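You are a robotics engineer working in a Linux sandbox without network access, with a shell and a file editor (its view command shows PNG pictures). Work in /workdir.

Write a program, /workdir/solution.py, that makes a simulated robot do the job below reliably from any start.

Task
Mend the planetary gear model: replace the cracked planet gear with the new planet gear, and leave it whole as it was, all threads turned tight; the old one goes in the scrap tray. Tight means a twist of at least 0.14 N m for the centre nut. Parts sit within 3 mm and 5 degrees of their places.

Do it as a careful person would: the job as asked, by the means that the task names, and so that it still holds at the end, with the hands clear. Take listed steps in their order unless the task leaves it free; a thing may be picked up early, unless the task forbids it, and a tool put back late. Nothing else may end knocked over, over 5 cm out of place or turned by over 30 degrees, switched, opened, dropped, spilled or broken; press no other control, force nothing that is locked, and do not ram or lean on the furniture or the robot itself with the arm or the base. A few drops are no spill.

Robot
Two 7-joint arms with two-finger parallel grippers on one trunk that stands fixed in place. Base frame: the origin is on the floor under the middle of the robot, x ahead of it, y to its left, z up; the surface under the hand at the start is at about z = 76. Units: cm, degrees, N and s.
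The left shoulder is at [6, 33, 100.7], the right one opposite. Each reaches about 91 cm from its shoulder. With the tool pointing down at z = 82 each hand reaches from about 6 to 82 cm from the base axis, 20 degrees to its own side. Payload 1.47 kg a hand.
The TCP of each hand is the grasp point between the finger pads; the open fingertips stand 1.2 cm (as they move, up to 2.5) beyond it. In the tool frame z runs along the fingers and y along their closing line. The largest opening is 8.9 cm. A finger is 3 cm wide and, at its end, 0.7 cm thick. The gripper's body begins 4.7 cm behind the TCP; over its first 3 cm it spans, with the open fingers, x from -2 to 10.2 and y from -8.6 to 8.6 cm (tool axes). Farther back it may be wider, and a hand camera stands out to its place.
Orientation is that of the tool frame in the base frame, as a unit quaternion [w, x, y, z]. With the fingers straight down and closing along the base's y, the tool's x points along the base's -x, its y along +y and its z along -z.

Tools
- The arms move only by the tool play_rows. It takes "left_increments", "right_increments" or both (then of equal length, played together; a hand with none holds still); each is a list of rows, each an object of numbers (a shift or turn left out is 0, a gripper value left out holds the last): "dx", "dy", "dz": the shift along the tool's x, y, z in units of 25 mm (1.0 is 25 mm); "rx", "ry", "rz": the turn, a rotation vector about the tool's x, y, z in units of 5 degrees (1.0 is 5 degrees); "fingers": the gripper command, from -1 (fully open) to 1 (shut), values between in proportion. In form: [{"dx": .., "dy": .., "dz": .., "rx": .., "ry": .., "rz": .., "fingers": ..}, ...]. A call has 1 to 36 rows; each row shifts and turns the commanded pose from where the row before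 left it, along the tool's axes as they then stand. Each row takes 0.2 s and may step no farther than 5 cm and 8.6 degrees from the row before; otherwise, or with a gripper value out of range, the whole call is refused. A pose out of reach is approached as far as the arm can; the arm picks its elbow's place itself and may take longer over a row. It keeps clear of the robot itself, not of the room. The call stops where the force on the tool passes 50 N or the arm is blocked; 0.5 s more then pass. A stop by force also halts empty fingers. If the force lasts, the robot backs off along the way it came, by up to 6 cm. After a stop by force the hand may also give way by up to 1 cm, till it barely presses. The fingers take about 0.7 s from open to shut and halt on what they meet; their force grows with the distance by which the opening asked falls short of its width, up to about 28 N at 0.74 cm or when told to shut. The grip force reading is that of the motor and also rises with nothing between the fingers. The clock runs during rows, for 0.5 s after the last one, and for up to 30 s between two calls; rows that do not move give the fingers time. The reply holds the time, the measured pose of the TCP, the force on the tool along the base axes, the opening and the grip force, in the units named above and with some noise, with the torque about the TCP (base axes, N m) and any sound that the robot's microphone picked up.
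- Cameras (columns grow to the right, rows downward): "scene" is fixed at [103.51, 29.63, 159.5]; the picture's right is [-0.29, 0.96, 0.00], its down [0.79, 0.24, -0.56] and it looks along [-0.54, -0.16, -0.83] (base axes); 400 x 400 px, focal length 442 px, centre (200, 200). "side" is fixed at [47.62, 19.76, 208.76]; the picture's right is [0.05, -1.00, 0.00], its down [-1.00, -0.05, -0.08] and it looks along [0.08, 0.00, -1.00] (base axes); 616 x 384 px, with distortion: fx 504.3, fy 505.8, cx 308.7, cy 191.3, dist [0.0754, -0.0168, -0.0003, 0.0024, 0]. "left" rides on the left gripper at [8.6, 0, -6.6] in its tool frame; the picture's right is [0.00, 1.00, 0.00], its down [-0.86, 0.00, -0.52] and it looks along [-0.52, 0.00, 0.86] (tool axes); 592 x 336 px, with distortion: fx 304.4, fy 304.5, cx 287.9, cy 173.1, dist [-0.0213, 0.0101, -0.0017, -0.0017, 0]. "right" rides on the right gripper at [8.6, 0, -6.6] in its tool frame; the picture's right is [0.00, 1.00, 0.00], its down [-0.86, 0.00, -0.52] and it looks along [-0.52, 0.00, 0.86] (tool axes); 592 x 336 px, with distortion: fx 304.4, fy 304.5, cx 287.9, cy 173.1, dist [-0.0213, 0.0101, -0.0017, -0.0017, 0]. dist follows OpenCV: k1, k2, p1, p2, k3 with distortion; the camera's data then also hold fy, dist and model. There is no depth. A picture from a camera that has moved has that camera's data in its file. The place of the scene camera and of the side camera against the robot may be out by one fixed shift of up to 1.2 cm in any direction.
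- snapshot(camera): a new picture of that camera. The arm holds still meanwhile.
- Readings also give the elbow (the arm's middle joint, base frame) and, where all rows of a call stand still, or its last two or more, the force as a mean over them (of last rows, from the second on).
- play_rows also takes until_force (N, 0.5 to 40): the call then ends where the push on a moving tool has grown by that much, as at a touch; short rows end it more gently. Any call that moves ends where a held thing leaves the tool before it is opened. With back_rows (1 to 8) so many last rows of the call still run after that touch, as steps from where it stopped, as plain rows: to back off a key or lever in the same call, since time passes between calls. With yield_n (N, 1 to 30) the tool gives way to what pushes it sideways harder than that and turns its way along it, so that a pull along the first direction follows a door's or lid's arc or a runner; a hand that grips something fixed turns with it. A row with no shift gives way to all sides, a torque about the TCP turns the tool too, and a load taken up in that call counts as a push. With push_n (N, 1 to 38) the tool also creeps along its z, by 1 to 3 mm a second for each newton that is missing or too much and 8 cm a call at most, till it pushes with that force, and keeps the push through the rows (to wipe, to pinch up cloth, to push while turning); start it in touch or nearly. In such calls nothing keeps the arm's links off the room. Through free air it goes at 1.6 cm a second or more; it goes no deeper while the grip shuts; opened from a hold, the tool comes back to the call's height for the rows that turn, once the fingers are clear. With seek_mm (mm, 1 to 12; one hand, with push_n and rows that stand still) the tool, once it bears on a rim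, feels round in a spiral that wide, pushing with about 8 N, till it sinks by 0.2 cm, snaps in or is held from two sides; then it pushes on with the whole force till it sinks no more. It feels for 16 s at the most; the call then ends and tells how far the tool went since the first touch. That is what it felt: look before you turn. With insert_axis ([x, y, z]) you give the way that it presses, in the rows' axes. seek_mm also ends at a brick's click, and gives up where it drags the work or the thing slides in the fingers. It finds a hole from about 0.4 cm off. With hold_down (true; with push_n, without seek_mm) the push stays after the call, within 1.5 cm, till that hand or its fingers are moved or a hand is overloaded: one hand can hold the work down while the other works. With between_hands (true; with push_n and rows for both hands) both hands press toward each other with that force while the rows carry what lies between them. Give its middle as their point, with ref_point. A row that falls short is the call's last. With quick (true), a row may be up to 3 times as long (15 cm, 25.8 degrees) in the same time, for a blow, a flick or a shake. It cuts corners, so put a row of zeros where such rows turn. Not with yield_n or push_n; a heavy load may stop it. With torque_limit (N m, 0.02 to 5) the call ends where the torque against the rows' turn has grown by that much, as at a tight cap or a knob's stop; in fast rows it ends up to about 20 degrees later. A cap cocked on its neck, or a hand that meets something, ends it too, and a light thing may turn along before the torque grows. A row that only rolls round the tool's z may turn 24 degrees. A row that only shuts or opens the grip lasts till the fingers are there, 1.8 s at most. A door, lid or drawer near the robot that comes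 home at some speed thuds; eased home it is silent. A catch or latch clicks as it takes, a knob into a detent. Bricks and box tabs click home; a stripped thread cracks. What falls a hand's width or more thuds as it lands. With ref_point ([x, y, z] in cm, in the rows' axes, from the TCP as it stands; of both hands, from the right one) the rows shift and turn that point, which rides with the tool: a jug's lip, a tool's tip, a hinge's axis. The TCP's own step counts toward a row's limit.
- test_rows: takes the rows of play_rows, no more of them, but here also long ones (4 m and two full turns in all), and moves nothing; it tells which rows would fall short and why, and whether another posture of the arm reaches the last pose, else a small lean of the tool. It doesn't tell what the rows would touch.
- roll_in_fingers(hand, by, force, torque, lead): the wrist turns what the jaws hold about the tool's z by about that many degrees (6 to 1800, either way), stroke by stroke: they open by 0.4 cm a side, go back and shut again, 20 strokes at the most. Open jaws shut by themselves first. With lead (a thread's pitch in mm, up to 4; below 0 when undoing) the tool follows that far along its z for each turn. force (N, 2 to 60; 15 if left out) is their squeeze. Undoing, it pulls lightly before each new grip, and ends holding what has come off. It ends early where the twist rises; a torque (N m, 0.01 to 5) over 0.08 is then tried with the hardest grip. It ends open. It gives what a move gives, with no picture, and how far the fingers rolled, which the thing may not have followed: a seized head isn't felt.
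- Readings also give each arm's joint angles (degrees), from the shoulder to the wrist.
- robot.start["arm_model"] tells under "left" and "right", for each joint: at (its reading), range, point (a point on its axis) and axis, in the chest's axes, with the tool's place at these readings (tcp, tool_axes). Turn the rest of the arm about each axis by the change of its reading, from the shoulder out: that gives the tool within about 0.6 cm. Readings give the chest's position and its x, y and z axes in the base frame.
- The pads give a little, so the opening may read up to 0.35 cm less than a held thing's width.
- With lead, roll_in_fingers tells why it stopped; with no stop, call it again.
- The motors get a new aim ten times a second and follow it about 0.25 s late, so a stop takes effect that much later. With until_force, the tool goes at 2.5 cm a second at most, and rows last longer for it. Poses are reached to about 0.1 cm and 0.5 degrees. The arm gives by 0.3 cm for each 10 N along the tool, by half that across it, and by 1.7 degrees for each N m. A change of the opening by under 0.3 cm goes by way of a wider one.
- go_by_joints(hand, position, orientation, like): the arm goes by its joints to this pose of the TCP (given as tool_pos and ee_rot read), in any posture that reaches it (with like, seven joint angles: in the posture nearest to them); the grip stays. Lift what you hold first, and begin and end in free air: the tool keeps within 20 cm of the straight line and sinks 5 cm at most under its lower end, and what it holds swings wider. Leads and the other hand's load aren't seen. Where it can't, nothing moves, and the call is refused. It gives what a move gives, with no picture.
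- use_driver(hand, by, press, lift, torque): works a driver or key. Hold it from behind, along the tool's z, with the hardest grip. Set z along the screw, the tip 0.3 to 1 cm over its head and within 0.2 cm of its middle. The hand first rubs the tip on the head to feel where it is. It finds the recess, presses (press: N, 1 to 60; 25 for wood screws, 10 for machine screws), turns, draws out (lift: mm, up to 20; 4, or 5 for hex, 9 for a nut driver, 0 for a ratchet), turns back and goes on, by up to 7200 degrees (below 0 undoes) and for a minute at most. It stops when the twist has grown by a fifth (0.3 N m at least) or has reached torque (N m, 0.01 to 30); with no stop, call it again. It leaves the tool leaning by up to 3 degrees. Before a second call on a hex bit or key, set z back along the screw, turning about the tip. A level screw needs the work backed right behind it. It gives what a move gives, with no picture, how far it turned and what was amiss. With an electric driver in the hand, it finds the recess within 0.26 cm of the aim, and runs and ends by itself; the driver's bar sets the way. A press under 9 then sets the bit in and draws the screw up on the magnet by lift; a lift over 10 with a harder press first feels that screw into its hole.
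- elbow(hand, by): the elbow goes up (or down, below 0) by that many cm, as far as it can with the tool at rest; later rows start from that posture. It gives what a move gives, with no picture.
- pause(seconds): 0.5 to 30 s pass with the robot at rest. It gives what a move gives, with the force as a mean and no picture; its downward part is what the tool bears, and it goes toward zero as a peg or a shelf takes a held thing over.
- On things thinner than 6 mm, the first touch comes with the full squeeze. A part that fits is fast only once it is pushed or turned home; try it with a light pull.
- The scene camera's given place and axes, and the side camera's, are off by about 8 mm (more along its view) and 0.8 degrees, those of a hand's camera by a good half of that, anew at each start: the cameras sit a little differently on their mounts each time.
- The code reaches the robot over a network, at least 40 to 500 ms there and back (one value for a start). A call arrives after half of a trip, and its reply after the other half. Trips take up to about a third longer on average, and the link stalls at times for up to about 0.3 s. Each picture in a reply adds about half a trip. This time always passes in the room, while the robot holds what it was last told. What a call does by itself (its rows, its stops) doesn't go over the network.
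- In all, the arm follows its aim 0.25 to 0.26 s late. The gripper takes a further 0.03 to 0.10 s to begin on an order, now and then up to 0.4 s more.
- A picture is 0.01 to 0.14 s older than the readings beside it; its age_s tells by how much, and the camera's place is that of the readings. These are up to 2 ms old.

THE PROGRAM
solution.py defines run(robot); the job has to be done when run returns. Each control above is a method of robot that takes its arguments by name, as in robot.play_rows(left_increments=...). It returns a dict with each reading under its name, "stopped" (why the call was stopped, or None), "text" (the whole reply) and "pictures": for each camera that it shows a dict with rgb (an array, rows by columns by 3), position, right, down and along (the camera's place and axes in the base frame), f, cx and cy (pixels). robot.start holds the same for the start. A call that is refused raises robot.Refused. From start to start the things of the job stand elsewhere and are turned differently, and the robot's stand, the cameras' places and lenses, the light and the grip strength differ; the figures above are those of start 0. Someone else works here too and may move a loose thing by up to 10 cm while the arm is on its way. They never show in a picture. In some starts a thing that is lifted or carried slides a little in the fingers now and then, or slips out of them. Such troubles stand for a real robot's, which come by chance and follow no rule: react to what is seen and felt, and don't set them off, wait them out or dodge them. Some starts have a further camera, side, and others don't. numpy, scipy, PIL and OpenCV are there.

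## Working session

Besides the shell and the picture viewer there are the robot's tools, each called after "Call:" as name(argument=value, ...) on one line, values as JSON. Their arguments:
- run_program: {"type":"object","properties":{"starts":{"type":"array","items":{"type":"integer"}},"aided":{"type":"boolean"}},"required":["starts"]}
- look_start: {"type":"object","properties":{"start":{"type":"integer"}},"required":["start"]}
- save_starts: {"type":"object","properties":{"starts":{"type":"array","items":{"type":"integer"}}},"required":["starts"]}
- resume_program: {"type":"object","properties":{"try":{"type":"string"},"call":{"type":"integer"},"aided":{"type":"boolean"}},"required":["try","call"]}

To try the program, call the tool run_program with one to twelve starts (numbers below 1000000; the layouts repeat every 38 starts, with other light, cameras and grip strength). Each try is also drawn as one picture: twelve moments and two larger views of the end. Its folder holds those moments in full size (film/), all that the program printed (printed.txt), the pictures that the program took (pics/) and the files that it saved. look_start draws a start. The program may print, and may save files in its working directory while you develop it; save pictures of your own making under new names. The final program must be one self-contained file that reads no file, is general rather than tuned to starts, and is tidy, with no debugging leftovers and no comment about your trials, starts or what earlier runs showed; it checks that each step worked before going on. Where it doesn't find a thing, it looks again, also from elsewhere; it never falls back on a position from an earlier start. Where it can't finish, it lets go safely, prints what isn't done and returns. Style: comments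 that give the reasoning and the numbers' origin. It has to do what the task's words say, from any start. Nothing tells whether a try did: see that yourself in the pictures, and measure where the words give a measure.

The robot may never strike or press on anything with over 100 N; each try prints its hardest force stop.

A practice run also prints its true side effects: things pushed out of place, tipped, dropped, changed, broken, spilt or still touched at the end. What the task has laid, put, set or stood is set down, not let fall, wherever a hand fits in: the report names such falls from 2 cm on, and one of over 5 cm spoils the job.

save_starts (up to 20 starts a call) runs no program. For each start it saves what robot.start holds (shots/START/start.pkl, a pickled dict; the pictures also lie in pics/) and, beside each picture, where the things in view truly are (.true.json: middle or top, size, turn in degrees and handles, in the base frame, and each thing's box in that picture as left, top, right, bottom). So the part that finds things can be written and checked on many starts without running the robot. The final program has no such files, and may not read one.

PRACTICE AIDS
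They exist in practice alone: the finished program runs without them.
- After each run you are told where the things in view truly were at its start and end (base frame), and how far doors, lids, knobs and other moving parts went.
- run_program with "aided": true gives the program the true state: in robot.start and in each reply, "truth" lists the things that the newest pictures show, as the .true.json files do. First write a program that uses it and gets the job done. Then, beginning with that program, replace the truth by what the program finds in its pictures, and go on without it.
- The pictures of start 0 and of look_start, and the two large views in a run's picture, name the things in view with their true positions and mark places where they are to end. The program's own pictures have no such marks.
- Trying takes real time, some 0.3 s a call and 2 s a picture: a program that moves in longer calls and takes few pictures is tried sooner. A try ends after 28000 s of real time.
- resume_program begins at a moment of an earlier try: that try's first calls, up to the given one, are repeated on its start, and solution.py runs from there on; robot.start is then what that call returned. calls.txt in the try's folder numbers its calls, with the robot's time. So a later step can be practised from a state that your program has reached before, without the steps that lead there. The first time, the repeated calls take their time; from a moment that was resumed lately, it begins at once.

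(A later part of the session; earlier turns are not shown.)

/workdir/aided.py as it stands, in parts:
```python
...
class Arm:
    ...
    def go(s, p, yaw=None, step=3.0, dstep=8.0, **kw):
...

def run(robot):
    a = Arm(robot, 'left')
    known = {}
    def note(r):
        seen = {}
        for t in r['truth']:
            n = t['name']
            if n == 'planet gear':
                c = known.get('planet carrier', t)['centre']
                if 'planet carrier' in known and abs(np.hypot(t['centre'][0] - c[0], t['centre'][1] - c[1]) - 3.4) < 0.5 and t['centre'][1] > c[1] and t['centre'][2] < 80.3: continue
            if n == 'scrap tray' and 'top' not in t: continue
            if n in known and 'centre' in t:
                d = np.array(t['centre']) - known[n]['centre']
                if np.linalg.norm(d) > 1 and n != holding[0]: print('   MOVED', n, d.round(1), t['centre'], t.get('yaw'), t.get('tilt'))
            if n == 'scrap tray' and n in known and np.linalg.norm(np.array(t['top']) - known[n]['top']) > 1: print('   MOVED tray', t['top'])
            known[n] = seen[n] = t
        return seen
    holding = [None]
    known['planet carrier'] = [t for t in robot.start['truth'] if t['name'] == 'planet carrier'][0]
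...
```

Call:
run_program(starts=[0,4,7,12,14,16], aided=true)

```text
start 0: the program ran to its end; ended at 289 s after 233 calls; force stops 0; side effects: none; picture: runs/010_start0/film.png
truly, at the start (base frame, cm): planet carrier middle [61.8, 16.0, 80.3], turned -90.0 degrees; sun gear middle [61.8, 16.0, 81.3], turned -90.0 degrees; planet gear middle [60.1, -5.0, 77.2], turned 108.0 degrees; planet gear middle [64.7, 17.7, 80.0], turned -42.0 degrees; planet gear middle [58.9, 17.7, 80.1], turned 174.0 degrees; three-armed spider middle [61.8, 15.1, 81.7], turned -90.0 degrees; sun crank middle [63.8, 14.8, 84.2], turned -30.0 degrees; crank collar middle [61.8, 16.0, 84.3], turned -90.0 degrees; centre nut middle [61.8, 16.0, 85.6], turned -90.0 degrees; cracked planet gear middle [61.8, 12.6, 80.0], turned 102.0 degrees; scrap tray top [75.2, 37.6, 76.4], turned -65.0 degrees; dust cloth middle [51.2, -30.2, 76.1]; planetary gear board middle [61.0, 16.0, 81.0], turned -90.0 degrees
truly, at the end (base frame, cm): planet carrier middle [61.4, 16.1, 80.3], turned -88.0 degrees; sun gear middle [61.4, 16.1, 81.3], turned -89.0 degrees; planet gear middle [61.5, 12.7, 80.0], turned 105.0 degrees; planet gear middle [64.3, 17.8, 80.0], turned -39.0 degrees; planet gear middle [58.4, 17.7, 80.1], turned 177.0 degrees; three-armed spider middle [61.5, 15.2, 81.7], turned -88.0 degrees; sun crank middle [63.5, 14.9, 84.2], turned -29.0 degrees; crank collar middle [61.4, 16.1, 84.3], turned -87.0 degrees; centre nut middle [61.4, 16.1, 86.4], turned 150.0 degrees; cracked planet gear middle [75.2, 37.7, 77.5], turned 105.0 degrees; scrap tray top [75.2, 37.6, 76.4], turned -65.0 degrees; planetary gear board middle [60.6, 16.1, 81.0],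 turned -88.0 degrees; scrap tray middle [75.2, 37.6, 77.5], turned -65.0 degrees; dust cloth middle [51.2, -30.2, 76.1]
truly, parts that move: cam crank turns from 0 (shut) to 360 (open) degrees: -0 at the start, -0 to -0 on the way, -0 at the end
8 82.65] F [3.3 0.7 0.1] M [ 0.03 -0.09  0.08] w 1.87 28.1 yaw 90.5
grip t 209.0 p [44.4  30.11 78.19] F [-0.1 -0.2 -0.4] M [-0.02  0.01  0.  ] w 5.93 28.0 yaw 90
   inhand gripped three-armed spider [ 0.89 -1.82  1.68] yaw -149 tilt 0 w 5.93 t 209.0 [46.2, 29.2, 76.5]
   inhand lifted three-armed spider [ 0.87 -1.77  1.58] yaw -149 tilt 0 w 5.93 t 212.1 [46.2, 29.3, 88.9]
   inhand carried three-armed spider [ 0.81 -1.8   1.73] yaw -149 tilt 0 w 5.93 t 214.1 [61.5, 15.2, 88.7]
   inhand low three-armed spider [ 0.85 -1.79  1.77] yaw -149 tilt 0 w 5.93 t 215.0 [61.4, 15.1, 86.9]
three-armed spider in (want 83.4) t 221.7 p [60.33 16.85 84.54] F [ 0.7  0.4 -0.9] M [0.03 0.   0.02] w 5.93 27.2 yaw 59.6
grip t 233.8 p [43.54 21.11 78.8 ] F [ 0.4 -0.2  0.3] M [-0.03  0.02  0.  ] w 2.49 27.5 yaw 180
   inhand gripped sun crank [ 2.36 -0.09  1.11] yaw -178 tilt 0 w 2.49 t 233.8 [45.9, 21.2, 77.7]
   inhand lifted sun crank [ 2.45 -0.07  1.08] yaw -178 tilt 0 w 2.49 t 236.9 [45.9, 21.1, 89.6]
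   inhand carried sun crank [ 2.33 -0.12  1.11] yaw -178 tilt 0 w 2.49 t 239.0 [63.6, 14.9, 89.6]
   inhand low sun crank [ 2.36 -0.05  1.15] yaw -178 tilt 0 w 2.49 t 239.9 [63.6, 14.9, 88.2]
sun crank in (want 85.2) t 245.3 p [61.45 16.04 86.32] F [-0.1  0.  -0.2] M [ 0.05 -0.01  0.  ] w 2.49 28.1 yaw 149.9
grip t 255.5 p [45.4  15.05 78.77] F [0.9 0.5 0.1] M [ 0.   -0.04  0.04] w 2.22 27.7 yaw 150
   inhand gripped crank collar [0.03 0.03 2.27] yaw 123 tilt 0 w 2.22 t 255.5 [45.4, 15.0, 76.5]
   inhand lifted crank collar [0.   0.03 2.2 ] yaw 123 tilt 0 w 2.22 t 258.5 [45.3, 15.0, 88.4]
   inhand carried crank collar [-0.02 -0.01  2.27] yaw 123 tilt 0 w 2.22 t 260.4 [61.5, 16.1, 88.3]
   inhand low crank collar [-0.07 -0.02  2.26] yaw 123 tilt 0 w 2.22 t 261.3 [61.4, 16.1, 87.1]
crank collar in (want 86.5) t 266.5 p [61.51 16.12 86.5 ] F [0.1 0.3 0.1] M [0.02 0.02 0.03] w 2.22 27.6 yaw 150.0
grip t 276.9 p [45.44  9.09 78.83] F [0.3 0.7 0.6] M [-0.01  0.    0.  ] w 2.59 27.4 yaw 210
   inhand gripped centre nut [0.07 0.02 2.13] yaw -179 tilt 0 w 2.59 t 276.9 [45.5, 9.1, 76.7]
   inhand lifted centre nut [ 0.07 -0.    2.09] yaw -179 tilt 0 w 2.59 t 279.9 [45.6, 9.1, 88.5]
   inhand carried centre nut [ 0.11 -0.05  2.1 ] yaw -179 tilt 1 w 2.59 t 283.6 [61.4, 16.1, 88.5]
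   inhand low centre nut [0.08 0.02 2.09] yaw -180 tilt 1 w 2.59 t 284.5 [61.4, 16.1, 87.5]
centre nut in (want 88.5) t 287.0 p [61.5  16.05 88.48] F [-1.5 -0.3  4.2] M [ 0.11  0.04 -0.03] w 2.59 27.7 yaw 330

start 4: the program ran to its end; ended at 236 s after 191 calls; force stops 4, the hardest at 55 N; side effects: none; picture: runs/010_start4/film.png
truly, at the start (base frame, cm): planet carrier middle [66.8, 21.0, 80.3], turned -90.0 degrees; sun gear middle [66.8, 21.0, 81.3], turned -90.0 degrees; planet gear middle [55.9, 2.6, 77.2], turned -27.0 degrees; planet gear middle [69.7, 22.7, 80.0], turned -42.0 degrees; planet gear middle [63.9, 22.7, 80.1], turned 174.0 degrees; three-armed spider middle [66.8, 20.1, 81.7], turned -90.0 degrees; sun crank middle [68.8, 19.8, 84.2], turned -30.0 degrees; crank collar middle [66.8, 21.0, 84.3], turned -90.0 degrees; centre nut middle [66.8, 21.0, 85.6], turned -90.0 degrees; cracked planet gear middle [66.8, 17.6, 80.0], turned 102.0 degrees; scrap tray top [66.9, 44.0, 76.4], turned -120.0 degrees; dust cloth middle [56.2, -25.2, 76.1]
truly, at the end (base frame, cm): planet carrier middle [65.5, 23.0, 80.3], turned -9.0 degrees; sun gear middle [65.5, 23.0, 81.3], turned -36.0 degrees; planet gear middle [60.9, 3.7, 77.2], turned 174.0 degrees; planet gear middle [64.3, 26.1, 80.1], turned 60.0 degrees; planet gear middle [63.3, 20.3, 80.1], turned -84.0 degrees; three-armed spider middle [66.3, 22.9, 81.7], turned -9.0 degrees; sun crank middle [67.6, 23.9, 84.2], turned 23.0 degrees; crank collar middle [65.5, 23.0, 84.3], turned -30.0 degrees; centre nut middle [65.5, 23.0, 85.6], turned -1.0 degrees; cracked planet gear middle [68.8, 22.4, 80.0], turned -156.0 degrees; scrap tray top [66.9,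 44.0, 76.4], turned -120.0 degrees; planetary gear board middle [65.4, 22.2, 81.0], turned -1.0 degrees; scrap tray middle [66.9, 44.0, 77.5], turned -120.0 degrees; dust cloth middle [56.2, -25.2, 76.1]

   inhand gripped centre nut [-0.31 -0.36 -0.46] yaw 29 tilt 0 w 4.14 t 222.5 [65.3, 23.1, 85.6]
   MOVED planet carrier [ 0.2 -0.5  4.1] [65.5, 22.6, 84.5] -126.0 1
   MOVED sun gear [ 0.2 -0.6  4.2] [65.5, 22.6, 85.5] -139.0 1
   MOVED planet gear [ -7.8 -19.1  -2.9] [60.9, 3.7, 77.2] 174.0 0
   MOVED planet gear [ 8.  18.5  7. ] [68.9, 22.2, 84.2] -67.0 1
   MOVED planet gear [-4.8  3.5  0.1] [64.1, 25.7, 84.3] 149.0 1
   MOVED three-armed spider [ 0.2 -0.6  4.2] [65.0, 21.9, 85.9] -126.0 1
   MOVED sun crank [ 0.3 -0.6  4.1] [66.0, 20.3, 88.3] -79.0 2
   MOVED crank collar [ 0.2 -0.6  4.1] [65.5, 22.6, 88.4] -138.0 1
   MOVED cracked planet gear [ 0.2 -0.5  4.1] [63.5, 19.9, 84.2] 77.0 1
   MOVED planetary gear board [ 0.2 -0.6  4.2] [64.8, 23.0, 85.3] -122.0 1
   inhand lifted centre nut [-0.32 -0.03  0.29] yaw 30 tilt 1 w 2.86 t 225.5 [65.5, 22.5, 89.8]
   MOVED planet gear [ -3.2 -22.   -7.1] [60.9, 3.7, 77.2] 174.0 0
   MOVED planet gear [ 3.2 22.1  7. ] [64.1, 25.8, 84.2] 53.0 0
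   MOVED planet gear [-0.6 -5.9 -0.1] [63.5, 19.9, 84.1] -91.0 0
   MOVED three-armed spider [ 1.3  0.7 -0.1] [66.3, 22.6, 85.8] -6.0 0
   MOVED sun crank [1.3 3.9 0. ] [67.3, 24.2, 88.3] 41.0 2
   MOVED cracked planet gear [ 5.3  2.5 -0.1] [68.8, 22.4, 84.1] -162.0 0
   MOVED planetary gear board [ 0.7 -1.1 -0.1] [65.5, 21.9, 85.2] -2.0 0
   inhand carried centre nut [-0.25  0.04  0.39] yaw 29 tilt 0 w 2.86 t 229.6 [65.5, 22.7, 89.7]
   MOVED planet gear [ -2.6 -16.2  -6.9] [60.9, 3.7, 77.2] 174.0 0
   MOVED planet gear [ 3.2 22.1  6. ] [64.1, 25.8, 83.2] 53.0 0
   MOVED planet gear [-0.6 -5.8  0. ] [63.5, 20.0, 83.2] -91.0 0
   inhand low centre nut [-0.29 -0.02  0.33] yaw 29 tilt 0 w 2.86 t 230.7 [65.5, 22.7, 88.8]
centre nut in (want 88.5) t 233.5 p [65.31 22.9  87.87] F [ 0.2 -0.4 -7.7] M [ 0.05  0.02 -0.02] w 2.86 28.1 yaw 330
    >> stops so far: 4, the hardest at 55 N
   MOVED planet carrier [ 0.   0.3 -3.2] [65.5, 23.0, 80.3] -9.0 0
   MOVED sun gear [ 0.   0.3 -3.2] [65.5, 23.0, 81.3] -36.0 1
   MOVED planet gear [ -2.6 -16.3  -6. ] [60.9, 3.7, 77.2] 174.0 0
   MOVED planet gear [ 2.4 16.6  2.9] [63.3, 20.3, 80.1] -84.0 0
   MOVED three-armed spider [ 0.   0.3 -3.1] [66.3, 22.9, 81.7] -9.0 0
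   MOVED sun crank [ 0.3 -0.3 -3.1] [67.6, 23.9, 84.2] 23.0 3
   MOVED crank collar [ 0.   0.3 -3.1] [65.5, 23.0, 84.3] -30.0 3
   MOVED cracked planet gear [ 0.   0.  -3.2] [68.8, 22.4, 80.0] -156.0 0
   MOVED planetary gear board [-0.1  0.3 -3.2] [65.4, 22.2, 81.0] -1.0 0

start 7: the program ran to its end; ended at 244 s after 192 calls; force stops 0; side effects: none; picture: runs/010_start7/film.png
truly, at the start (base frame, cm): planet carrier middle [61.8, 16.0, 80.3], turned -90.0 degrees; sun gear middle [61.8, 16.0, 81.3], turned -90.0 degrees; planet gear middle [60.4, 0.3, 77.2], turned -144.0 degrees; planet gear middle [64.7, 17.7, 80.0], turned -42.0 degrees; planet gear middle [58.9, 17.7, 80.1], turned 174.0 degrees; three-armed spider middle [61.8, 15.2, 81.7], turned -90.0 degrees; sun crank middle [63.8, 14.8, 84.2], turned -30.0 degrees; crank collar middle [61.8, 16.0, 84.3], turned -90.0 degrees; centre nut middle [61.8, 16.0, 85.6], turned -90.0 degrees; cracked planet gear middle [61.8, 12.6, 80.0], turned 102.0 degrees; scrap tray top [69.7, 38.8, 76.4], turned -75.0 degrees; planetary gear board middle [61.0, 16.0, 81.0], turned -90.0 degrees; scrap tray middle [69.7, 38.8, 77.5], turned -75.0 degrees; dust cloth middle [51.2, -30.1, 76.1]
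truly, at the end (base frame, cm): planet carrier middle [61.9, 16.0, 80.3], turned -90.0 degrees; sun gear middle [61.8, 16.0, 81.3], turned -89.0 degrees; planet gear middle [60.4, 0.3, 77.2], turned -144.0 degrees; planet gear middle [64.8, 17.7, 80.0], turned -43.0 degrees; planet gear middle [58.9, 17.6, 80.1], turned 174.0 degrees; three-armed spider middle [61.8, 15.1, 81.7], turned -89.0 degrees; sun crank middle [63.9, 14.9, 84.2], turned -29.0 degrees; crank collar middle [61.8, 16.0, 84.3], turned -89.0 degrees; centre nut middle [61.8, 16.0, 85.6], turned -90.0 degrees; cracked planet gear middle [61.9, 12.6, 80.0], turned 102.0 degrees; scrap tray top [69.7, 38.8, 76.4], turned -75.0 degrees; planetary gear board middle [61.0, 16.0, 81.0], turned -90.0 degrees; scrap tray middle [69.7, 38.8, 77.5], turned -75.0 degrees; dust cloth middle [51.2, -30.1, 76.1]
.2]
gear in t 143.5 p [58.55 19.79 86.03] F [ 0.9  1.1 -0.6] M [-0.03 -0.02  0.02] w 0.0 22.4 yaw 90
grip t 154.9 p [54.73 19.97 81.81] F [ 0.3  0.3 -0.1] M [ 0.02  0.01 -0.03] w 0.01 22.1 yaw 90
   inhand gripped three-armed spider [8.51 0.51 0.1 ] yaw -180 tilt 0 w 0.01 t 154.9 [61.8, 15.2, 81.7]
   inhand lifted three-armed spider [ 8.47  0.52 12.37] yaw -180 tilt 0 w 0.01 t 158.3 [61.8, 15.2, 81.7]
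   inhand carried three-armed spider [ 8.6  -3.66 12.49] yaw -150 tilt 0 w 0.01 t 160.0 [61.8, 15.2, 81.7]
   inhand low three-armed spider [ 8.58 -3.49 10.64] yaw -150 tilt 0 w 0.01 t 161.1 [61.8, 15.2, 81.7]
three-armed spider in (want 83.4) t 170.3 p [54.38 20.84 86.71] F [ 1.  -0.3  0. ] M [0.   0.02 0.  ] w 0.01 22.3 yaw 60
grip t 184.0 p [56.43 20.65 82.34] F [0.6 0.2 0.8] M [0.01 0.03 0.  ] w 0.0 21.1 yaw 180
   inhand gripped sun crank [-1.16  9.35 -1.86] yaw 151 tilt 2 w 0.0 t 184.0 [63.9, 14.9, 84.2]
   inhand lifted sun crank [-1.08  9.25  9.87] yaw 151 tilt 2 w 0.0 t 187.4 [63.9, 14.9, 84.2]
   inhand carried sun crank [4.11 9.74 9.96] yaw -179 tilt 2 w 0.0 t 189.1 [63.9, 14.9, 84.2]
   inhand low sun crank [4.1  9.84 8.63] yaw -179 tilt 2 w 0.0 t 190.2 [63.9, 14.9, 84.2]
sun crank in (want 85.2) t 197.0 p [55.56 21.54 88.51] F [-1.   0.6  0. ] M [-0.01  0.    0.01] w 0.0 21.2 yaw 150
grip t 207.5 p [55.52 21.48 82.4 ] F [ 0.1 -0.4 -0.2] M [0.02 0.   0.02] w 0.0 23.2 yaw 150
   inhand gripped crank collar [ 2.77  7.86 -1.9 ] yaw 121 tilt 1 w 0.0 t 207.5 [61.8, 16.0, 84.3]
   inhand lifted crank collar [2.67 7.76 9.82] yaw 121 tilt 1 w 0.0 t 210.9 [61.8, 16.0, 84.3]
   inhand carried crank collar [2.66 7.78 9.81] yaw 121 tilt 1 w 0.0 t 212.0 [61.8, 16.0, 84.3]
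   inhand low crank collar [2.58 7.75 8.63] yaw 121 tilt 1 w 0.0 t 213.1 [61.8, 16.0, 84.3]
crank collar in (want 86.5) t 218.2 p [55.65 21.57 89.72] F [ 0.  -0.1  0.1] M [-0.01  0.02  0.01] w 0.0 22.8 yaw 150
grip t 230.6 p [55.59 21.5  82.35] F [0.3 0.9 0. ] M [ 0.01 -0.04 -0.03] w 0.01 22.4 yaw 210
   inhand gripped centre nut [-5.44  6.26 -3.25] yaw 60 tilt 0 w 0.01 t 230.6 [61.8, 16.0, 85.6]
   inhand lifted centre nut [-5.47  6.17  8.5 ] yaw 60 tilt 0 w 0.01 t 234.0 [61.8, 16.0, 85.6]
   inhand carried centre nut [-2.49 -7.98  8.64] yaw -60 tilt 0 w 0.01 t 238.0 [61.8, 16.0, 85.6]
   inhand low centre nut [-2.64 -7.86  7.54] yaw -60 tilt 0 w 0.01 t 239.2 [61.8, 16.0, 85.6]
centre nut in (want 88.5) t 242.0 p [55.65 21.61 91.91] F [-0.6 -0.2 -0.1] M [0.02 0.   0.01] w 0.01 22.6 yaw 330

start 12: the program ran to its end; ended at 222 s after 192 calls; force stops 3, the hardest at 70 N; side effects: none; picture: runs/010_start12/film.png
truly, at the start (base frame, cm): planet carrier middle [56.8, 16.0, 80.3], turned -90.0 degrees; sun gear middle [56.8, 16.0, 81.3], turned -90.0 degrees; planet gear middle [51.9, -5.8, 77.2], turned 113.0 degrees; planet gear middle [59.7, 17.7, 80.0], turned -42.0 degrees; planet gear middle [53.9, 17.7, 80.1], turned 174.0 degrees; three-armed spider middle [56.8, 15.1, 81.7], turned -90.0 degrees; sun crank middle [58.8, 14.8, 84.2], turned -30.0 degrees; crank collar middle [56.8, 16.0, 84.3], turned -90.0 degrees; centre nut middle [56.8, 16.0, 85.6], turned -90.0 degrees; cracked planet gear middle [56.8, 12.6, 80.0], turned 102.0 degrees; scrap tray top [55.8, 36.3, 76.4], turned -96.0 degrees; scrap tray middle [55.8, 36.3, 77.5], turned -96.0 degrees; planetary gear board middle [56.0, 16.0, 81.0], turned -90.0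 degrees; dust cloth middle [46.2, -30.2, 76.1]
truly, at the end (base frame, cm): planet carrier middle [55.3, 13.4, 80.3], turned -38.0 degrees; sun gear middle [55.4, 13.4, 81.3], turned -155.0 degrees; planet gear middle [51.9, -5.8, 77.2], turned 113.0 degrees; planet gear middle [55.8, 16.8, 80.1], turned 103.0 degrees; planet gear middle [52.2, 12.2, 80.0], turned -40.0 degrees; three-armed spider middle [56.0, 12.9, 81.7], turned -38.0 degrees; sun crank middle [55.1, 11.1, 84.2], turned -95.0 degrees; crank collar middle [55.3, 13.4, 84.3], turned -168.0 degrees; centre nut middle [55.3, 13.4, 85.6], turned -5.0 degrees; cracked planet gear middle [58.0, 11.3, 80.0], turned -113.0 degrees; scrap tray top [55.8, 36.3, 76.4], turned -96.0 degrees; planetary gear board middle [55.3, 12.6, 81.0], turned -5.0 degrees; scrap tray middle [55.8, 36.3, 77.5], turned -96.0 degrees; dust cloth middle [46.2, -30.2, 76.1]
truly, parts that move: cam crank turns from 0 (shut) to 360 (open) degrees: -0 at the start, -0 to -0 on the way, -0 at the end
, 84.5] -14.0 2
   MOVED planet gear [-2.3  5.4 -0.1] [55.3, 17.0, 84.4] -158.0 2
   MOVED three-armed spider [-0.1  0.1  4.4] [54.1, 13.4, 86.1] -157.0 2
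   MOVED sun crank [-0.2  0.1  4.3] [52.9, 15.2, 88.5] 142.0 5
   MOVED crank collar [-0.2  0.2  4.4] [54.8, 13.8, 88.7] 74.0 5
   MOVED cracked planet gear [-0.1  0.   4.4] [51.7, 12.4, 84.4] 129.0 2
   MOVED planetary gear board [-0.1  0.1  4.4] [54.2, 14.2, 85.4] -124.0 2
   inhand lifted centre nut [-0.37 -0.06  0.32] yaw 25 tilt 2 w 2.84 t 212.6 [54.7, 13.8, 90.0]
   MOVED planet gear [ -3.4 -22.8  -7.2] [51.9, -5.8, 77.2] 113.0 0
   MOVED planet gear [ 3.8 22.6  7.3] [55.7, 16.8, 84.5] 105.0 1
   MOVED planet gear [-3.6 -4.6 -0.1] [52.1, 12.2, 84.4] -39.0 1
   MOVED three-armed spider [ 1.8 -0.5  0. ] [55.9, 12.9, 86.1] -38.0 1
   MOVED sun crank [ 1.9 -4.1  0.1] [54.8, 11.1, 88.6] -98.0 4
   MOVED cracked planet gear [ 6.2 -1.1  0.1] [57.9, 11.3, 84.5] -112.0 1
   MOVED planetary gear board [ 0.9 -1.5  0.1] [55.1, 12.7, 85.5] -5.0 1
   inhand carried centre nut [-0.36 -0.04  0.35] yaw 25 tilt 1 w 2.84 t 216.3 [55.1, 13.4, 90.0]
   MOVED planet carrier [ 0.  -0.1 -1.1] [55.2, 13.4, 83.7] -38.0 1
   MOVED sun gear [ 0.  -0.1 -1. ] [55.2, 13.4, 84.7] -158.0 1
   MOVED planet gear [ -0.2 -18.   -7.2] [51.9, -5.8, 77.2] 113.0 0
   MOVED planet gear [ 3.8 22.6  6.3] [55.7, 16.8, 83.5] 105.0 1
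   MOVED planet gear [-3.6 -4.6 -0.1] [52.1, 12.2, 83.4] -39.0 1
   MOVED sun crank [ 0.   0.  -1.1] [54.8, 11.1, 87.5] -98.0 4
   MOVED crank collar [ 0.1  0.  -1. ] [55.2, 13.4, 87.7] -166.0 4
   MOVED planetary gear board [ 0.1 -0.1 -1.1] [55.2, 12.6, 84.4] -4.0 1
   inhand low centre nut [-0.3   0.    0.36] yaw 26 tilt 1 w 2.84 t 217.2 [55.1, 13.4, 89.0]
centre nut in (want 88.5) t 219.8 p [54.85 13.59 88.1 ] F [ 0.2  0.2 -8. ] M [0.05 0.04 0.01] w 2.84 27.8 yaw 330
    >> stops so far: 3, the hardest at 70 N
   MOVED planet carrier [ 0.1  0.  -3.4] [55.3, 13.4, 80.3] -38.0 0
   MOVED sun gear [ 0.2  0.  -3.4] [55.4, 13.4, 81.3] -155.0 1
   MOVED planet gear [ -0.2 -18.   -6.2] [51.9, -5.8, 77.2] 113.0 0
   MOVED planet gear [ 0.3 18.   2.8] [52.2, 12.2, 80.0] -40.0 0
   MOVED three-armed spider [ 0.1  0.  -3.4] [56.0, 12.9, 81.7] -38.0 0
   MOVED sun crank [ 0.3  0.  -3.3] [55.1, 11.1, 84.2] -95.0 4
   MOVED crank collar [ 0.1  0.  -3.4] [55.3, 13.4, 84.3] -168.0 4
   MOVED cracked planet gear [ 0.1  0.  -3.5] [58.0, 11.3, 80.0] -113.0 0
   MOVED planetary gear board [ 0.1  0.  -3.4] [55.3, 12.6, 81.0] -5.0 0

start 14: the program ran to its end; ended at 260 s after 192 calls; force stops 0; side effects: none; picture: runs/010_start14/film.png
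truly, at the start (base frame, cm): planet carrier middle [56.8, 21.0, 80.3], turned -90.0 degrees; sun gear middle [56.8, 21.0, 81.3], turned -90.0 degrees; planet gear middle [62.6, -2.1, 77.2], turned -135.0 degrees; planet gear middle [59.7, 22.7, 80.0], turned -42.0 degrees; planet gear middle [53.9, 22.7, 80.1], turned 174.0 degrees; three-armed spider middle [56.8, 20.1, 81.7], turned -90.0 degrees; sun crank middle [58.8, 19.8, 84.2], turned -30.0 degrees; crank collar middle [56.8, 21.0, 84.3], turned -90.0 degrees; centre nut middle [56.8, 21.0, 85.6], turned -90.0 degrees; cracked planet gear middle [56.8, 17.6, 80.0], turned 102.0 degrees; scrap tray top [64.7, 40.1, 76.4], turned -76.0 degrees; dust cloth middle [46.2, -25.2, 76.1]; planetary gear board middle [56.0, 21.0, 81.0], turned -90.0 degrees
truly, at the end (base frame, cm): planet carrier middle [56.9, 21.1, 80.3], turned -90.0 degrees; sun gear middle [56.9, 21.1, 81.3], turned -90.0 degrees; planet gear middle [62.6, -2.1, 77.2], turned -135.0 degrees; planet gear middle [59.8, 22.8, 80.0], turned -42.0 degrees; planet gear middle [53.9, 22.8, 80.1], turned 174.0 degrees; three-armed spider middle [56.8, 20.3, 81.7], turned -90.0 degrees; sun crank middle [58.9, 20.0, 84.2], turned -30.0 degrees; crank collar middle [56.9, 21.1, 84.3], turned -90.0 degrees; centre nut middle [56.9, 21.1, 85.6], turned -90.0 degrees; cracked planet gear middle [56.9, 17.8, 80.0], turned 102.0 degrees; scrap tray top [64.7, 40.1, 76.4], turned -76.0 degrees; planetary gear board middle [56.1, 21.1, 81.0], turned -90.0 degrees; scrap tray middle [64.7, 40.1, 77.5], turned -76.0 degrees; dust cloth middle [46.2, -25.2, 76.1]
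9 26.93 85.03] F [0.  0.8 0.3] M [-0.01 -0.02  0.02] w 0.0 22.3 yaw 90
grip t 165.4 p [43.36 24.09 80.82] F [0.6 0.6 0.2] M [-0.01  0.01 -0.04] w 0.0 15.8 yaw 90
   inhand gripped three-armed spider [11.59  7.8  -0.83] yaw -180 tilt 0 w 0.0 t 165.4 [56.8, 20.3, 81.7]
   inhand lifted three-armed spider [11.45  7.72 11.57] yaw -180 tilt 0 w 0.0 t 169.1 [56.8, 20.3, 81.7]
   inhand carried three-armed spider [14.77  1.19 11.61] yaw -150 tilt 0 w 0.0 t 171.0 [56.8, 20.3, 81.7]
   inhand low three-armed spider [14.78  1.3   9.81] yaw -150 tilt 0 w 0.0 t 172.3 [56.8, 20.3, 81.7]
three-armed spider in (want 83.4) t 181.8 p [42.48 24.51 85.74] F [0.3 0.  0.1] M [ 0.01  0.03 -0.03] w 0.0 16.5 yaw 60
grip t 196.2 p [44.02 25.92 81.33] F [-0.7 -0.7 -0.4] M [0.02 0.03 0.01] w 0.0 22.8 yaw 180
   inhand gripped sun crank [-10.22  12.32  -2.9 ] yaw 150 tilt 2 w 0.0 t 196.2 [58.9, 20.0, 84.2]
   inhand lifted sun crank [-10.24  12.35   8.99] yaw 150 tilt 2 w 0.0 t 199.9 [58.9, 20.0, 84.2]
   inhand carried sun crank [-2.45 16.98  8.9 ] yaw -180 tilt 2 w 0.0 t 201.9 [58.9, 20.0, 84.2]
   inhand low sun crank [-2.47 16.96  7.56] yaw -180 tilt 2 w 0.0 t 203.1 [58.9, 20.0, 84.2]
sun crank in (want 85.2) t 210.0 p [42.83 25.88 87.57] F [ 0.   0.3 -0.2] M [-0.02  0.01 -0.02] w 0.0 22.7 yaw 150
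grip t 221.2 p [42.84 25.85 81.37] F [-0.2  0.7  0.2] M [0.   0.   0.02] w 0.0 22.3 yaw 150
   inhand gripped crank collar [-1.74 14.74 -2.93] yaw 120 tilt 1 w 0.0 t 221.2 [56.9, 21.1, 84.3]
   inhand lifted crank collar [-1.71 14.8   8.88] yaw 120 tilt 1 w 0.0 t 224.9 [56.9, 21.1, 84.3]
   inhand carried crank collar [-1.71 14.81  8.85] yaw 120 tilt 1 w 0.0 t 226.2 [56.9, 21.1, 84.3]
   inhand low crank collar [-1.67 14.75  7.66] yaw 120 tilt 1 w 0.0 t 227.4 [56.9, 21.1, 84.3]
crank collar in (want 86.5) t 232.7 p [42.89 25.88 88.83] F [-0.8  0.1 -0.7] M [ 0.04  0.03 -0.02] w 0.0 22.2 yaw 150
grip t 245.4 p [42.87 25.94 81.4 ] F [ 0.3 -0.1 -0.6] M [-0.03  0.02  0.01] w 0.0 22.8 yaw 210
   inhand gripped centre nut [-13.68   5.76  -4.2 ] yaw 60 tilt 0 w 0.0 t 245.4 [56.9, 21.1, 85.6]
   inhand lifted centre nut [-13.75   5.89   7.47] yaw 60 tilt 0 w 0.0 t 249.1 [56.9, 21.1, 85.6]
   inhand carried centre nut [ -6.09 -13.61   7.61] yaw -60 tilt 0 w 0.0 t 253.4 [56.9, 21.1, 85.6]
   inhand low centre nut [ -5.96 -13.76   6.82] yaw -60 tilt 0 w 0.0 t 254.8 [56.9, 21.1, 85.6]
centre nut in (want 88.5) t 256.2 p [42.79 26.13 92.29] F [-0.5  0.  -0.3] M [-0.02  0.    0.01] w 0.0 22.6 yaw 330

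start 16: the program ran to its end; ended at 337 s after 233 calls; force stops 0; side effects: none; picture: runs/010_start16/film.png
truly, at the start (base frame, cm): planet carrier middle [56.8, 26.0, 80.3], turned -90.0 degrees; sun gear middle [56.8, 26.0, 81.3], turned -90.0 degrees; planet gear middle [56.9, 9.2, 77.2], turned -175.0 degrees; planet gear middle [59.7, 27.7, 80.0], turned -42.0 degrees; planet gear middle [53.9, 27.7, 80.1], turned 174.0 degrees; three-armed spider middle [56.8, 25.1, 81.7], turned -90.0 degrees; sun crank middle [58.8, 24.8, 84.2], turned -30.0 degrees; crank collar middle [56.8, 26.0, 84.3], turned -90.0 degrees; centre nut middle [56.8, 26.0, 85.6], turned -90.0 degrees; cracked planet gear middle [56.8, 22.6, 80.0], turned 102.0 degrees; scrap tray top [57.2, 49.5, 76.4], turned -63.0 degrees; planetary gear board middle [56.0, 26.0, 81.0], turned -90.0 degrees
truly, at the end (base frame, cm): planet carrier middle [56.5, 26.2, 80.4], turned -89.0 degrees; sun gear middle [56.5, 26.2, 81.3], turned -102.0 degrees; planet gear middle [56.5, 22.8, 81.0], turned 174.0 degrees; planet gear middle [59.4, 27.9, 80.0], turned -31.0 degrees; planet gear middle [53.5, 27.8, 80.0], turned -176.0 degrees; three-armed spider middle [56.5, 25.3, 82.5], turned -89.0 degrees; sun crank middle [58.5, 24.6, 84.5], turned -42.0 degrees; crank collar middle [56.5, 26.2, 85.1], turned -88.0 degrees; centre nut middle [56.5, 26.2, 86.4], turned 150.0 degrees; cracked planet gear middle [57.2, 49.5, 77.5], turned 113.0 degrees; scrap tray top [57.2, 49.5, 76.4], turned -63.0 degrees; planetary gear board middle [55.7, 26.1, 81.0], turned -86.0 degrees; scrap tray middle [57.2, 49.5, 77.5], turned -63.0 degrees
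truly, parts that move: cam crank turns from 0 (shut) to 360 (open) degrees: -0 at the start, -0 to -0 on the way, -0 at the end
 83.71] F [0.4 0.1 0.5] M [-0.03  0.    0.01] w 1.85 27.5 yaw 90.2
grip t 242.5 p [39.63 40.19 78.14] F [-1.1 -0.5  4.1] M [-0.01  0.06 -0.01] w 5.94 28.1 yaw 90
   inhand gripped three-armed spider [ 0.79 -1.77  1.64] yaw -149 tilt 0 w 5.94 t 242.5 [41.4, 39.4, 76.5]
   inhand lifted three-armed spider [ 0.8  -1.81  1.64] yaw -149 tilt 0 w 5.94 t 246.4 [41.3, 39.4, 88.8]
   inhand carried three-armed spider [ 0.81 -1.78  1.7 ] yaw -149 tilt 0 w 5.94 t 249.0 [56.4, 25.4, 88.9]
   inhand low three-armed spider [ 0.76 -1.76  1.61] yaw -149 tilt 0 w 5.94 t 250.3 [56.3, 25.4, 87.0]
three-armed spider in (want 83.4) t 256.2 p [55.32 26.92 85.64] F [-0.4  0.8  0.5] M [-0.02  0.    0.  ] w 5.94 27.5 yaw 59.9
grip t 270.5 p [38.69 31.41 78.73] F [ 0.1 -0.3  0.5] M [-0.04 -0.01  0.02] w 2.47 27.8 yaw 180
   inhand gripped sun crank [ 2.3  -0.08  1.04] yaw -178 tilt 0 w 2.47 t 270.5 [41.0, 31.5, 77.7]
   inhand lifted sun crank [ 2.35 -0.05  1.04] yaw -178 tilt 0 w 2.47 t 274.2 [40.9, 31.3, 89.6]
   inhand carried sun crank [ 2.33 -0.11  1.03] yaw -178 tilt 0 w 2.47 t 277.0 [58.5, 25.0, 89.8]
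   inhand low sun crank [2.32 0.01 1.02] yaw -178 tilt 0 w 2.47 t 278.4 [58.4, 25.0, 88.4]
sun crank in (want 85.2) t 284.3 p [56.49 26.25 86.29] F [-0.5  0.7 -0.8] M [ 0.    0.   -0.01] w 2.47 28.0 yaw 150.1
grip t 296.6 p [40.29 25.15 78.73] F [0.3 0.3 0.1] M [0.   0.   0.04] w 2.21 27.8 yaw 150
   inhand gripped crank collar [ 0.12 -0.01  2.23] yaw 124 tilt 0 w 2.21 t 296.6 [40.4, 25.1, 76.5]
   inhand lifted crank collar [0.08 0.01 2.24] yaw 124 tilt 0 w 2.21 t 300.4 [40.5, 24.9, 88.4]
   inhand carried crank collar [0.13 0.01 2.24] yaw 124 tilt 0 w 2.21 t 302.8 [56.7, 26.1, 88.3]
   inhand low crank collar [0.06 0.01 2.23] yaw 124 tilt 0 w 2.21 t 304.2 [56.6, 26.1, 87.1]
crank collar in (want 86.5) t 308.2 p [56.48 26.23 87.64] F [-0.4  1.   1. ] M [0.04 0.01 0.03] w 2.21 27.8 yaw 150.1
grip t 321.2 p [40.68 19.22 78.84] F [-0.7 -0.9  0.6] M [-0.01 -0.02  0.02] w 2.63 27.8 yaw 210
   inhand gripped centre nut [0.   0.03 2.14] yaw -180 tilt 0 w 2.63 t 321.2 [40.7, 19.2, 76.7]
   inhand lifted centre nut [0.06 0.04 2.14] yaw -180 tilt 1 w 2.63 t 325.1 [40.7, 19.3, 88.4]
   inhand carried centre nut [-0.02 -0.05  2.1 ] yaw -180 tilt 0 w 2.63 t 329.3 [56.5, 26.1, 88.4]
   inhand low centre nut [ 0.01 -0.06  2.12] yaw -180 tilt 0 w 2.63 t 330.7 [56.5, 26.1, 87.4]
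centre nut in (want 88.5) t 334.0 p [56.52 26.17 88.52] F [0.7 0.7 0.7] M [ 0.08 -0.03  0.04] w 2.63 27.8 yaw 329.9
```

```bash
cd /workdir; for s in 4 7 12 14; do echo == $s; head -11 runs/010_start$s/printed.txt | cut -c1-210; done; echo == 0;  head -32 runs/010_start0/printed.txt | cut -c1-150
```

```text
== 4
grip t 10.6 p [59.21 23.72 88.48] F [-0.4  0.8  0.1] M [0.03 0.03 0.01] w 0.01 20.2 yaw 30
undo t 11.6 p [59.14 23.79 88.52] F [ 0.4 -0.7 -0.2] M [ 0.01  0.01 -0.03] w 0.01 20.4 yaw 33
undo t 12.5 p [59.15 23.78 88.53] F [-0.3  0.4 -0.3] M [ 0.01 -0.01  0.  ] w 0.01 20.4 yaw 36
undo t 13.3 p [59.16 23.78 88.53] F [0.  0.6 0.3] M [0.03 0.   0.  ] w 0.01 20.5 yaw 39
undo t 14.2 p [59.16 23.78 88.53] F [ 0.5 -0.3 -0.6] M [-0.01 -0.03  0.01] w 0.01 20.1 yaw 42
undo t 15.1 p [59.16 23.78 88.53] F [0.4 0.4 0.6] M [ 0.01 -0.01 -0.01] w 0.01 19.9 yaw 45
stroke t 16.0 p [59.16 23.78 88.53] F [-0.2  0.  -0.8] M [-0.01  0.02  0.06] w 0.01 19.9 yaw 330
pull t 17.2 p [59.15 23.78 88.87] F [ 0.3 -0.5 -0.1] M [-0.02  0.   -0.01] w 0.01 20.8 yaw 330
    [66.8, 21.0, 85.6] -90.0 [66.0, 21.0, 81.0] -90.0
   inhand gripped centre nut [-5.29 -6.17  3.3 ] yaw -60 tilt 0 w 0.01 t 17.2 [66.8, 21.0, 85.6]
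   inhand lifted centre nut [-5.35 -6.08  5.74] yaw -60 tilt 0 w 0.01 t 20.5 [66.8, 21.0, 85.6]
== 7
grip t 8.7 p [55.54 21.41 91.3 ] F [-0.9  0.   0. ] M [ 0.02 -0.01  0.  ] w 0.0 21.1 yaw 30
undo t 9.5 p [55.54 21.41 91.3 ] F [ 0.5 -0.9 -0.2] M [ 0.02  0.02 -0.03] w 0.0 21.2 yaw 33
undo t 10.4 p [55.54 21.41 91.3 ] F [ 0.1 -0.4 -0.1] M [0.   0.01 0.02] w 0.0 21.9 yaw 36
undo t 11.3 p [55.54 21.41 91.3 ] F [0.2 0.1 0.3] M [-0.03  0.03  0.02] w 0.0 21.6 yaw 39
undo t 12.1 p [55.54 21.41 91.3 ] F [0.2 0.  0.1] M [-0.01 -0.02  0.01] w 0.0 21.5 yaw 42
undo t 13.0 p [55.54 21.41 91.3 ] F [ 0.5 -0.5  0. ] M [-0.01 -0.02  0.01] w 0.0 21.5 yaw 45
stroke t 13.9 p [55.54 21.41 91.3 ] F [ 0.7  0.9 -0.2] M [0.01 0.01 0.01] w 0.0 22.4 yaw 330
pull t 15.1 p [55.63 21.35 91.67] F [-1.   0.1  0.8] M [ 0.01 -0.02 -0.01] w 0.0 22.1 yaw 330
    [61.8, 16.0, 85.6] -90.0 [61.0, 16.0, 81.0] -90.0
   inhand gripped centre nut [-2.78 -7.68  6.07] yaw -60 tilt 0 w 0.0 t 15.1 [61.8, 16.0, 85.6]
   inhand lifted centre nut [-2.88 -7.74  8.63] yaw -60 tilt 0 w 0.0 t 18.4 [61.8, 16.0, 85.6]
== 12
grip t 8.0 p [53.62 20.65 90.88] F [ 0.6 -0.1  1. ] M [ 0.   -0.03  0.02] w 0.0 23.1 yaw 30
undo t 8.8 p [53.62 20.65 90.88] F [ 0.3 -0.1 -1. ] M [ 0.   -0.01 -0.01] w 0.0 22.5 yaw 33
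undo t 9.5 p [53.62 20.65 90.88] F [-0.1 -0.5 -0.2] M [-0.02  0.01  0.03] w 0.0 22.7 yaw 36
undo t 10.3 p [53.62 20.65 90.88] F [-0.6  0.2 -0.3] M [-0.02  0.02 -0.03] w 0.0 23.3 yaw 39
undo t 11.1 p [53.62 20.65 90.88] F [-0.1 -0.6 -0.2] M [-0.02  0.    0.01] w 0.0 23.0 yaw 42
undo t 11.9 p [53.62 20.65 90.88] F [-0.3  1.2 -0.8] M [ 0.01 -0.04 -0.01] w 0.0 22.7 yaw 45
stroke t 12.7 p [53.62 20.65 90.88] F [ 0.1  0.4 -0.1] M [-0.02  0.04  0.  ] w 0.0 22.6 yaw 330
pull t 13.9 p [53.6  20.66 91.23] F [0.  0.2 0.8] M [-0.03  0.02  0.  ] w 0.0 23.2 yaw 330
    [56.8, 16.0, 85.6] -90.0 [56.0, 16.0, 81.0] -90.0
   inhand gripped centre nut [-0.49 -5.66  5.6 ] yaw -60 tilt 0 w 0.0 t 13.9 [56.8, 16.0, 85.6]
   inhand lifted centre nut [-0.5  -5.71  8.06] yaw -60 tilt 0 w 0.0 t 16.7 [56.8, 16.0, 85.6]
== 14
grip t 11.3 p [55.74 21.91 90.46] F [-0.1 -0.5 -0.3] M [ 0.   -0.01  0.02] w 0.0 21.8 yaw 30
undo t 12.2 p [55.74 21.91 90.46] F [-1.1  0.1 -0.9] M [-0.02  0.    0.02] w 0.0 21.6 yaw 33
undo t 13.1 p [55.74 21.91 90.46] F [ 0.2  0.3 -0.1] M [0.   0.02 0.  ] w 0.0 21.3 yaw 36
undo t 14.1 p [55.74 21.91 90.46] F [ 0.6 -0.7 -0.9] M [-0.01  0.03  0.  ] w 0.0 21.4 yaw 39
undo t 15.0 p [55.74 21.91 90.46] F [-0.2  0.3  0. ] M [-0.01  0.01 -0.03] w 0.0 21.6 yaw 42
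undo t 16.0 p [55.74 21.91 90.46] F [ 0.5  0.3 -0.2] M [-0.02  0.    0.01] w 0.0 21.7 yaw 45
stroke t 16.9 p [55.74 21.91 90.46] F [-0.1  0.7 -0.2] M [ 0.03  0.03 -0.04] w 0.0 21.3 yaw 330
pull t 18.2 p [55.74 21.91 90.83] F [0.3 0.6 0.3] M [ 0.   -0.01 -0.01] w 0.0 21.5 yaw 330
    [56.8, 21.0, 85.6] -90.0 [56.0, 21.0, 81.0] -90.0
   inhand gripped centre nut [-0.47 -1.32  5.23] yaw -60 tilt 0 w 0.0 t 18.2 [56.8, 21.0, 85.6]
   inhand lifted centre nut [-0.47 -1.22  7.61] yaw -60 tilt 0 w 0.0 t 21.7 [56.8, 21.0, 85.6]
== 0
grip t 8.5 p [61.76 16.03 87.56] F [-0.6 -2.4 -0.3] M [-0.04  0.   -0.01] w 2.6 27.8 yaw 30
undo t 9.2 p [61.76 16.03 87.56] F [-0.6 -0.8  0.1] M [ 0.01  0.   -0.19] w 2.6 28.1 yaw 33
undo t 10.0 p [61.76 16.03 87.56] F [ 0.7 -1.1  0.6] M [-0.03 -0.03 -0.22] w 2.6 27.5 yaw 36
undo t 10.8 p [61.77 16.02 87.56] F [0.5 0.3 0.1] M [ 0.03  0.01 -0.18] w 2.6 27.9 yaw 39
undo t 11.6 p [61.77 16.02 87.56] F [-0.1  0.4 -0.1] M [ 0.    0.03 -0.18] w 2.6 27.9 yaw 42
undo t 12.4 p [61.77 16.02 87.56] F [-0.6  0.1 -0.4] M [-0.01 -0.01 -0.19] w 2.6 28.1 yaw 45
stroke t 15.6 p [61.75 16.04 87.67] F [0.4 0.2 0.4] M [ 0.   -0.03 -0.01] w 2.6 27.7 yaw 330
pull t 16.8 p [61.75 16.05 87.67] F [-1.3 -0.1  0. ] M [-0.02  0.02  0.03] w 2.6 27.7 yaw 329.9
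    [61.7, 16.0, 85.7] -151.0 [60.9, 16.0, 81.0] -90.0
stroke t 25.2 p [61.71 15.92 87.76] F [ 0.7 -0.7 -3.5] M [-0.02 -0.02  0.  ] w 2.58 27.9 yaw 330
pull t 26.4 p [61.65 16.02 87.78] F [-1.6  0.5 -1.3] M [-0.01  0.    0.  ] w 2.58 27.4 yaw 330.1
    [61.7, 16.0, 85.8] 150.0 [60.9, 16.0, 81.0] -89.0
stroke t 35.1 p [61.64 16.01 87.87] F [-0.9  0.2 -0.3] M [0.02 0.03 0.01] w 2.59 27.2 yaw 330
pull t 36.3 p [61.64 16.01 87.87] F [ 0.1 -0.1 -0.5] M [ 0.01 -0.04  0.02] w 2.59 27.9 yaw 330.1
    [61.7, 16.0, 85.9] 90.0 [60.9, 16.0, 81.0] -89.0
stroke t 44.7 p [61.78 15.89 87.97] F [ 0.8 -1.8 -1.2] M [-0.06  0.02  0.03] w 2.59 28.3 yaw 330
pull t 45.9 p [61.74 15.94 87.97] F [ 0.9 -2.2 -0.3] M [-0.03  0.03  0.03] w 2.59 27.9 yaw 330.2
    [61.6, 16.0, 86.0] 30.0 [60.8, 15.9, 81.0] -89.0
stroke t 54.4 p [61.5  16.05 88.13] F [-3.7  0.5  0.2] M [-0.04 -0.02 -0.04] w 2.59 27.5 yaw 330
pull t 55.7 p [61.52 16.06 88.13] F [-0.3  0.1 -0.2] M [-0.01 -0.03  0.01] w 2.59 27.6 yaw 329.9
    [61.5, 16.0, 86.1] -30.0 [60.8, 16.0, 81.0] -89.0
stroke t 64.2 p [61.56 15.98 88.25] F [-1.2 -0.1 -0.7] M [ 0.09 -0.21 -0.02] w 2.6 27.9 yaw 330
pull t 65.4 p [61.56 15.98 88.25] F [-0.9 -1.5 -0.1] M [0.02 0.01 0.  ] w 2.6 28.3 yaw 330.2
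    [61.5, 16.0, 86.2] -90.0 [60.7, 16.0, 81.0] -88.0
stroke t 74.2 p [61.57 16.04 88.31] F [-0.5  0.7 -1.7] M [ 0.02 -0.01  0.  ] w 2.6 27.8 yaw 330
pull t 75.3 p [61.57 16.04 88.31] F [-0.3 -0.2 -0.1] M [-0.02  0.01  0.01] w 2.6 27.9 yaw 329.9
    [61.6, 16.1, 86.3] -150.0 [60.8, 16.0, 81.0] -88.0
stroke t 83.9 p [61.61 16.1  88.51] F [-0.4  0.7  0.2] M [ 0.01  0.02 -0.05] w 2.61 27.6 yaw 330
pull t 85.1 p [61.58 16.09 88.7 ] F [-0.1  0.4 -0.3] M [-0.01  0.01 -0.01] w 2.61 27.8 yaw 330
    [61.5, 16.1, 86.7] 151.0 [60.8, 16.0, 81.0] -87.0
   inhand gripped centre nut [ 0.07 -0.03  2.  ] yaw -179 tilt 0 w 2.61 t 85.1 [61.5, 16.1, 86.7]
   inhand lifted centre nut [0.09 0.03 2.01] yaw -179 tilt 0 w 2.61 t 87.9 [61.5, 16.1, 88.6]
```

```bash
cd /workdir; python3 - <<'E'
s=open('aided.py').read()
s=s[:s.index('def run')]+'''
def run(robot):
    a = Arm(robot, 'left')
    def sh():
        print([l for l in a.r['text'].split('\\n') if not l.startswith(('right','chest','left_grip','left_force','left_mom'))], a.r['stopped'], [k for k in a.r if not k.startswith(('left_','right_'))])
    sh()
    a.go([*a.cp[:2], 96], 30); sh()
    a.go([61.8,16,92], 30); sh()
    print(robot.test_rows(left_increments=[dict(dx=-3,dz=1)]))
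'''
open('solution.py','w').write(s)
E
```

```text
(no output)
```

Call:
run_program(starts=[7])

```text
start 7: the program ran to its end; ended at 4 s after 3 calls; force stops 0; side effects: none; picture: runs/011_start7/film.png
truly, at the start (base frame, cm): planet carrier middle [61.8, 16.0, 80.3], turned -90.0 degrees; sun gear middle [61.8, 16.0, 81.3], turned -90.0 degrees; planet gear middle [60.4, 0.3, 77.2], turned -144.0 degrees; planet gear middle [64.7, 17.7, 80.0], turned -42.0 degrees; planet gear middle [58.9, 17.7, 80.1], turned 174.0 degrees; three-armed spider middle [61.8, 15.2, 81.7], turned -90.0 degrees; sun crank middle [63.8, 14.8, 84.2], turned -30.0 degrees; crank collar middle [61.8, 16.0, 84.3], turned -90.0 degrees; centre nut middle [61.8, 16.0, 85.6], turned -90.0 degrees; cracked planet gear middle [61.8, 12.6, 80.0], turned 102.0 degrees; scrap tray top [69.7, 38.8, 76.4], turned -75.0 degrees; planetary gear board middle [61.0, 16.0, 81.0], turned -90.0 degrees; scrap tray middle [69.7, 38.8, 77.5], turned -75.0 degrees; dust cloth middle [51.2, -30.1, 76.1]
truly, at the end (base frame, cm): planet carrier middle [61.8, 16.0, 80.3], turned -90.0 degrees; sun gear middle [61.8, 16.0, 81.3], turned -90.0 degrees; planet gear middle [60.4, 0.3, 77.2], turned -144.0 degrees; planet gear middle [64.7, 17.7, 80.0], turned -42.0 degrees; planet gear middle [58.9, 17.7, 80.1], turned 174.0 degrees; three-armed spider middle [61.8, 15.2, 81.7], turned -90.0 degrees; sun crank middle [63.8, 14.8, 84.2], turned -30.0 degrees; crank collar middle [61.8, 16.0, 84.3], turned -90.0 degrees; centre nut middle [61.8, 16.0, 85.6], turned -90.0 degrees; cracked planet gear middle [61.8, 12.6, 80.0], turned 102.0 degrees; scrap tray top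 [69.7, 38.8, 76.4], turned -75.0 degrees; planetary gear board middle [61.0, 16.0, 81.0], turned -90.0 degrees; scrap tray middle [69.7, 38.8, 77.5], turned -75.0 degrees; dust cloth middle [51.2, -30.1, 76.1]
['time_s: 0.0', 'left_tool_pos: [39.86, 35.52, 104.26]', 'left_ee_rot: [0.0, 0.0, 1.0, 0.0]', 'left_joint angles: [-60.4, -39.7, 41.3, 129.0, 25.1, 83.7, 150.7]', 'left_elbow: [1.11, 17.38, 125.85]'] None ['stopped', 'text', 'time_s', 'chest position', 'chest axes', 'pictures', 'arm_model']
['time_s: 1.4', 'left_tool_pos: [39.78, 35.54, 95.95]', 'left_ee_rot: [0.0, -0.26, 0.966, 0.0]', 'left_joint angles: [-71.0, -47.8, 54.3, 139.7, 38.2, 76.7, 171.8]', 'left_elbow: [3.77, 13.17, 122.5]', "left joints allow a turn about the tool's z of: [360.0, -30.0]"] None ['stopped', 'text', 'time_s', "left joints allow a turn about the tool's z of", 'chest position', 'chest axes', 'pictures']
['time_s: 3.9', 'left_tool_pos: [55.53, 21.46, 93.05]', 'left_ee_rot: [0.0, -0.254, 0.967, 0.0]', 'left_joint angles: [-113.4, -100.6, 56.0, 104.9, 92.6, 125.4, 175.2]', 'left_elbow: [21.68, 8.0, 98.21]', 'left hand out of reach, approached as far as the arm can: row 8 (row 8: joint 7 at its end (1 is at the shoulder); short by 2.4 cm and 0.0 degrees)', "left joints allow a turn about the tool's z of: [350.0, 0.0]"] None ['stopped', 'text', 'time_s', 'left hand out of reach, approached as far as the arm can', "left joints allow a turn about the tool's z of", 'chest position', 'chest axes', 'pictures']
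{'stopped': None, 'text': 'left hand would fall short: row 1 (row 1: joint 7 at its end (1 is at the shoulder); short by 4.9 cm and 0.0 degrees; another posture of the arm reaches the last pose)', 'left hand would fall short': 'row 1 (row 1: joint 7 at its end (1 is at the shoulder); short by 4.9 cm and 0.0 degrees; another posture of the arm reaches the last pose)', 'pictures': {}}
```

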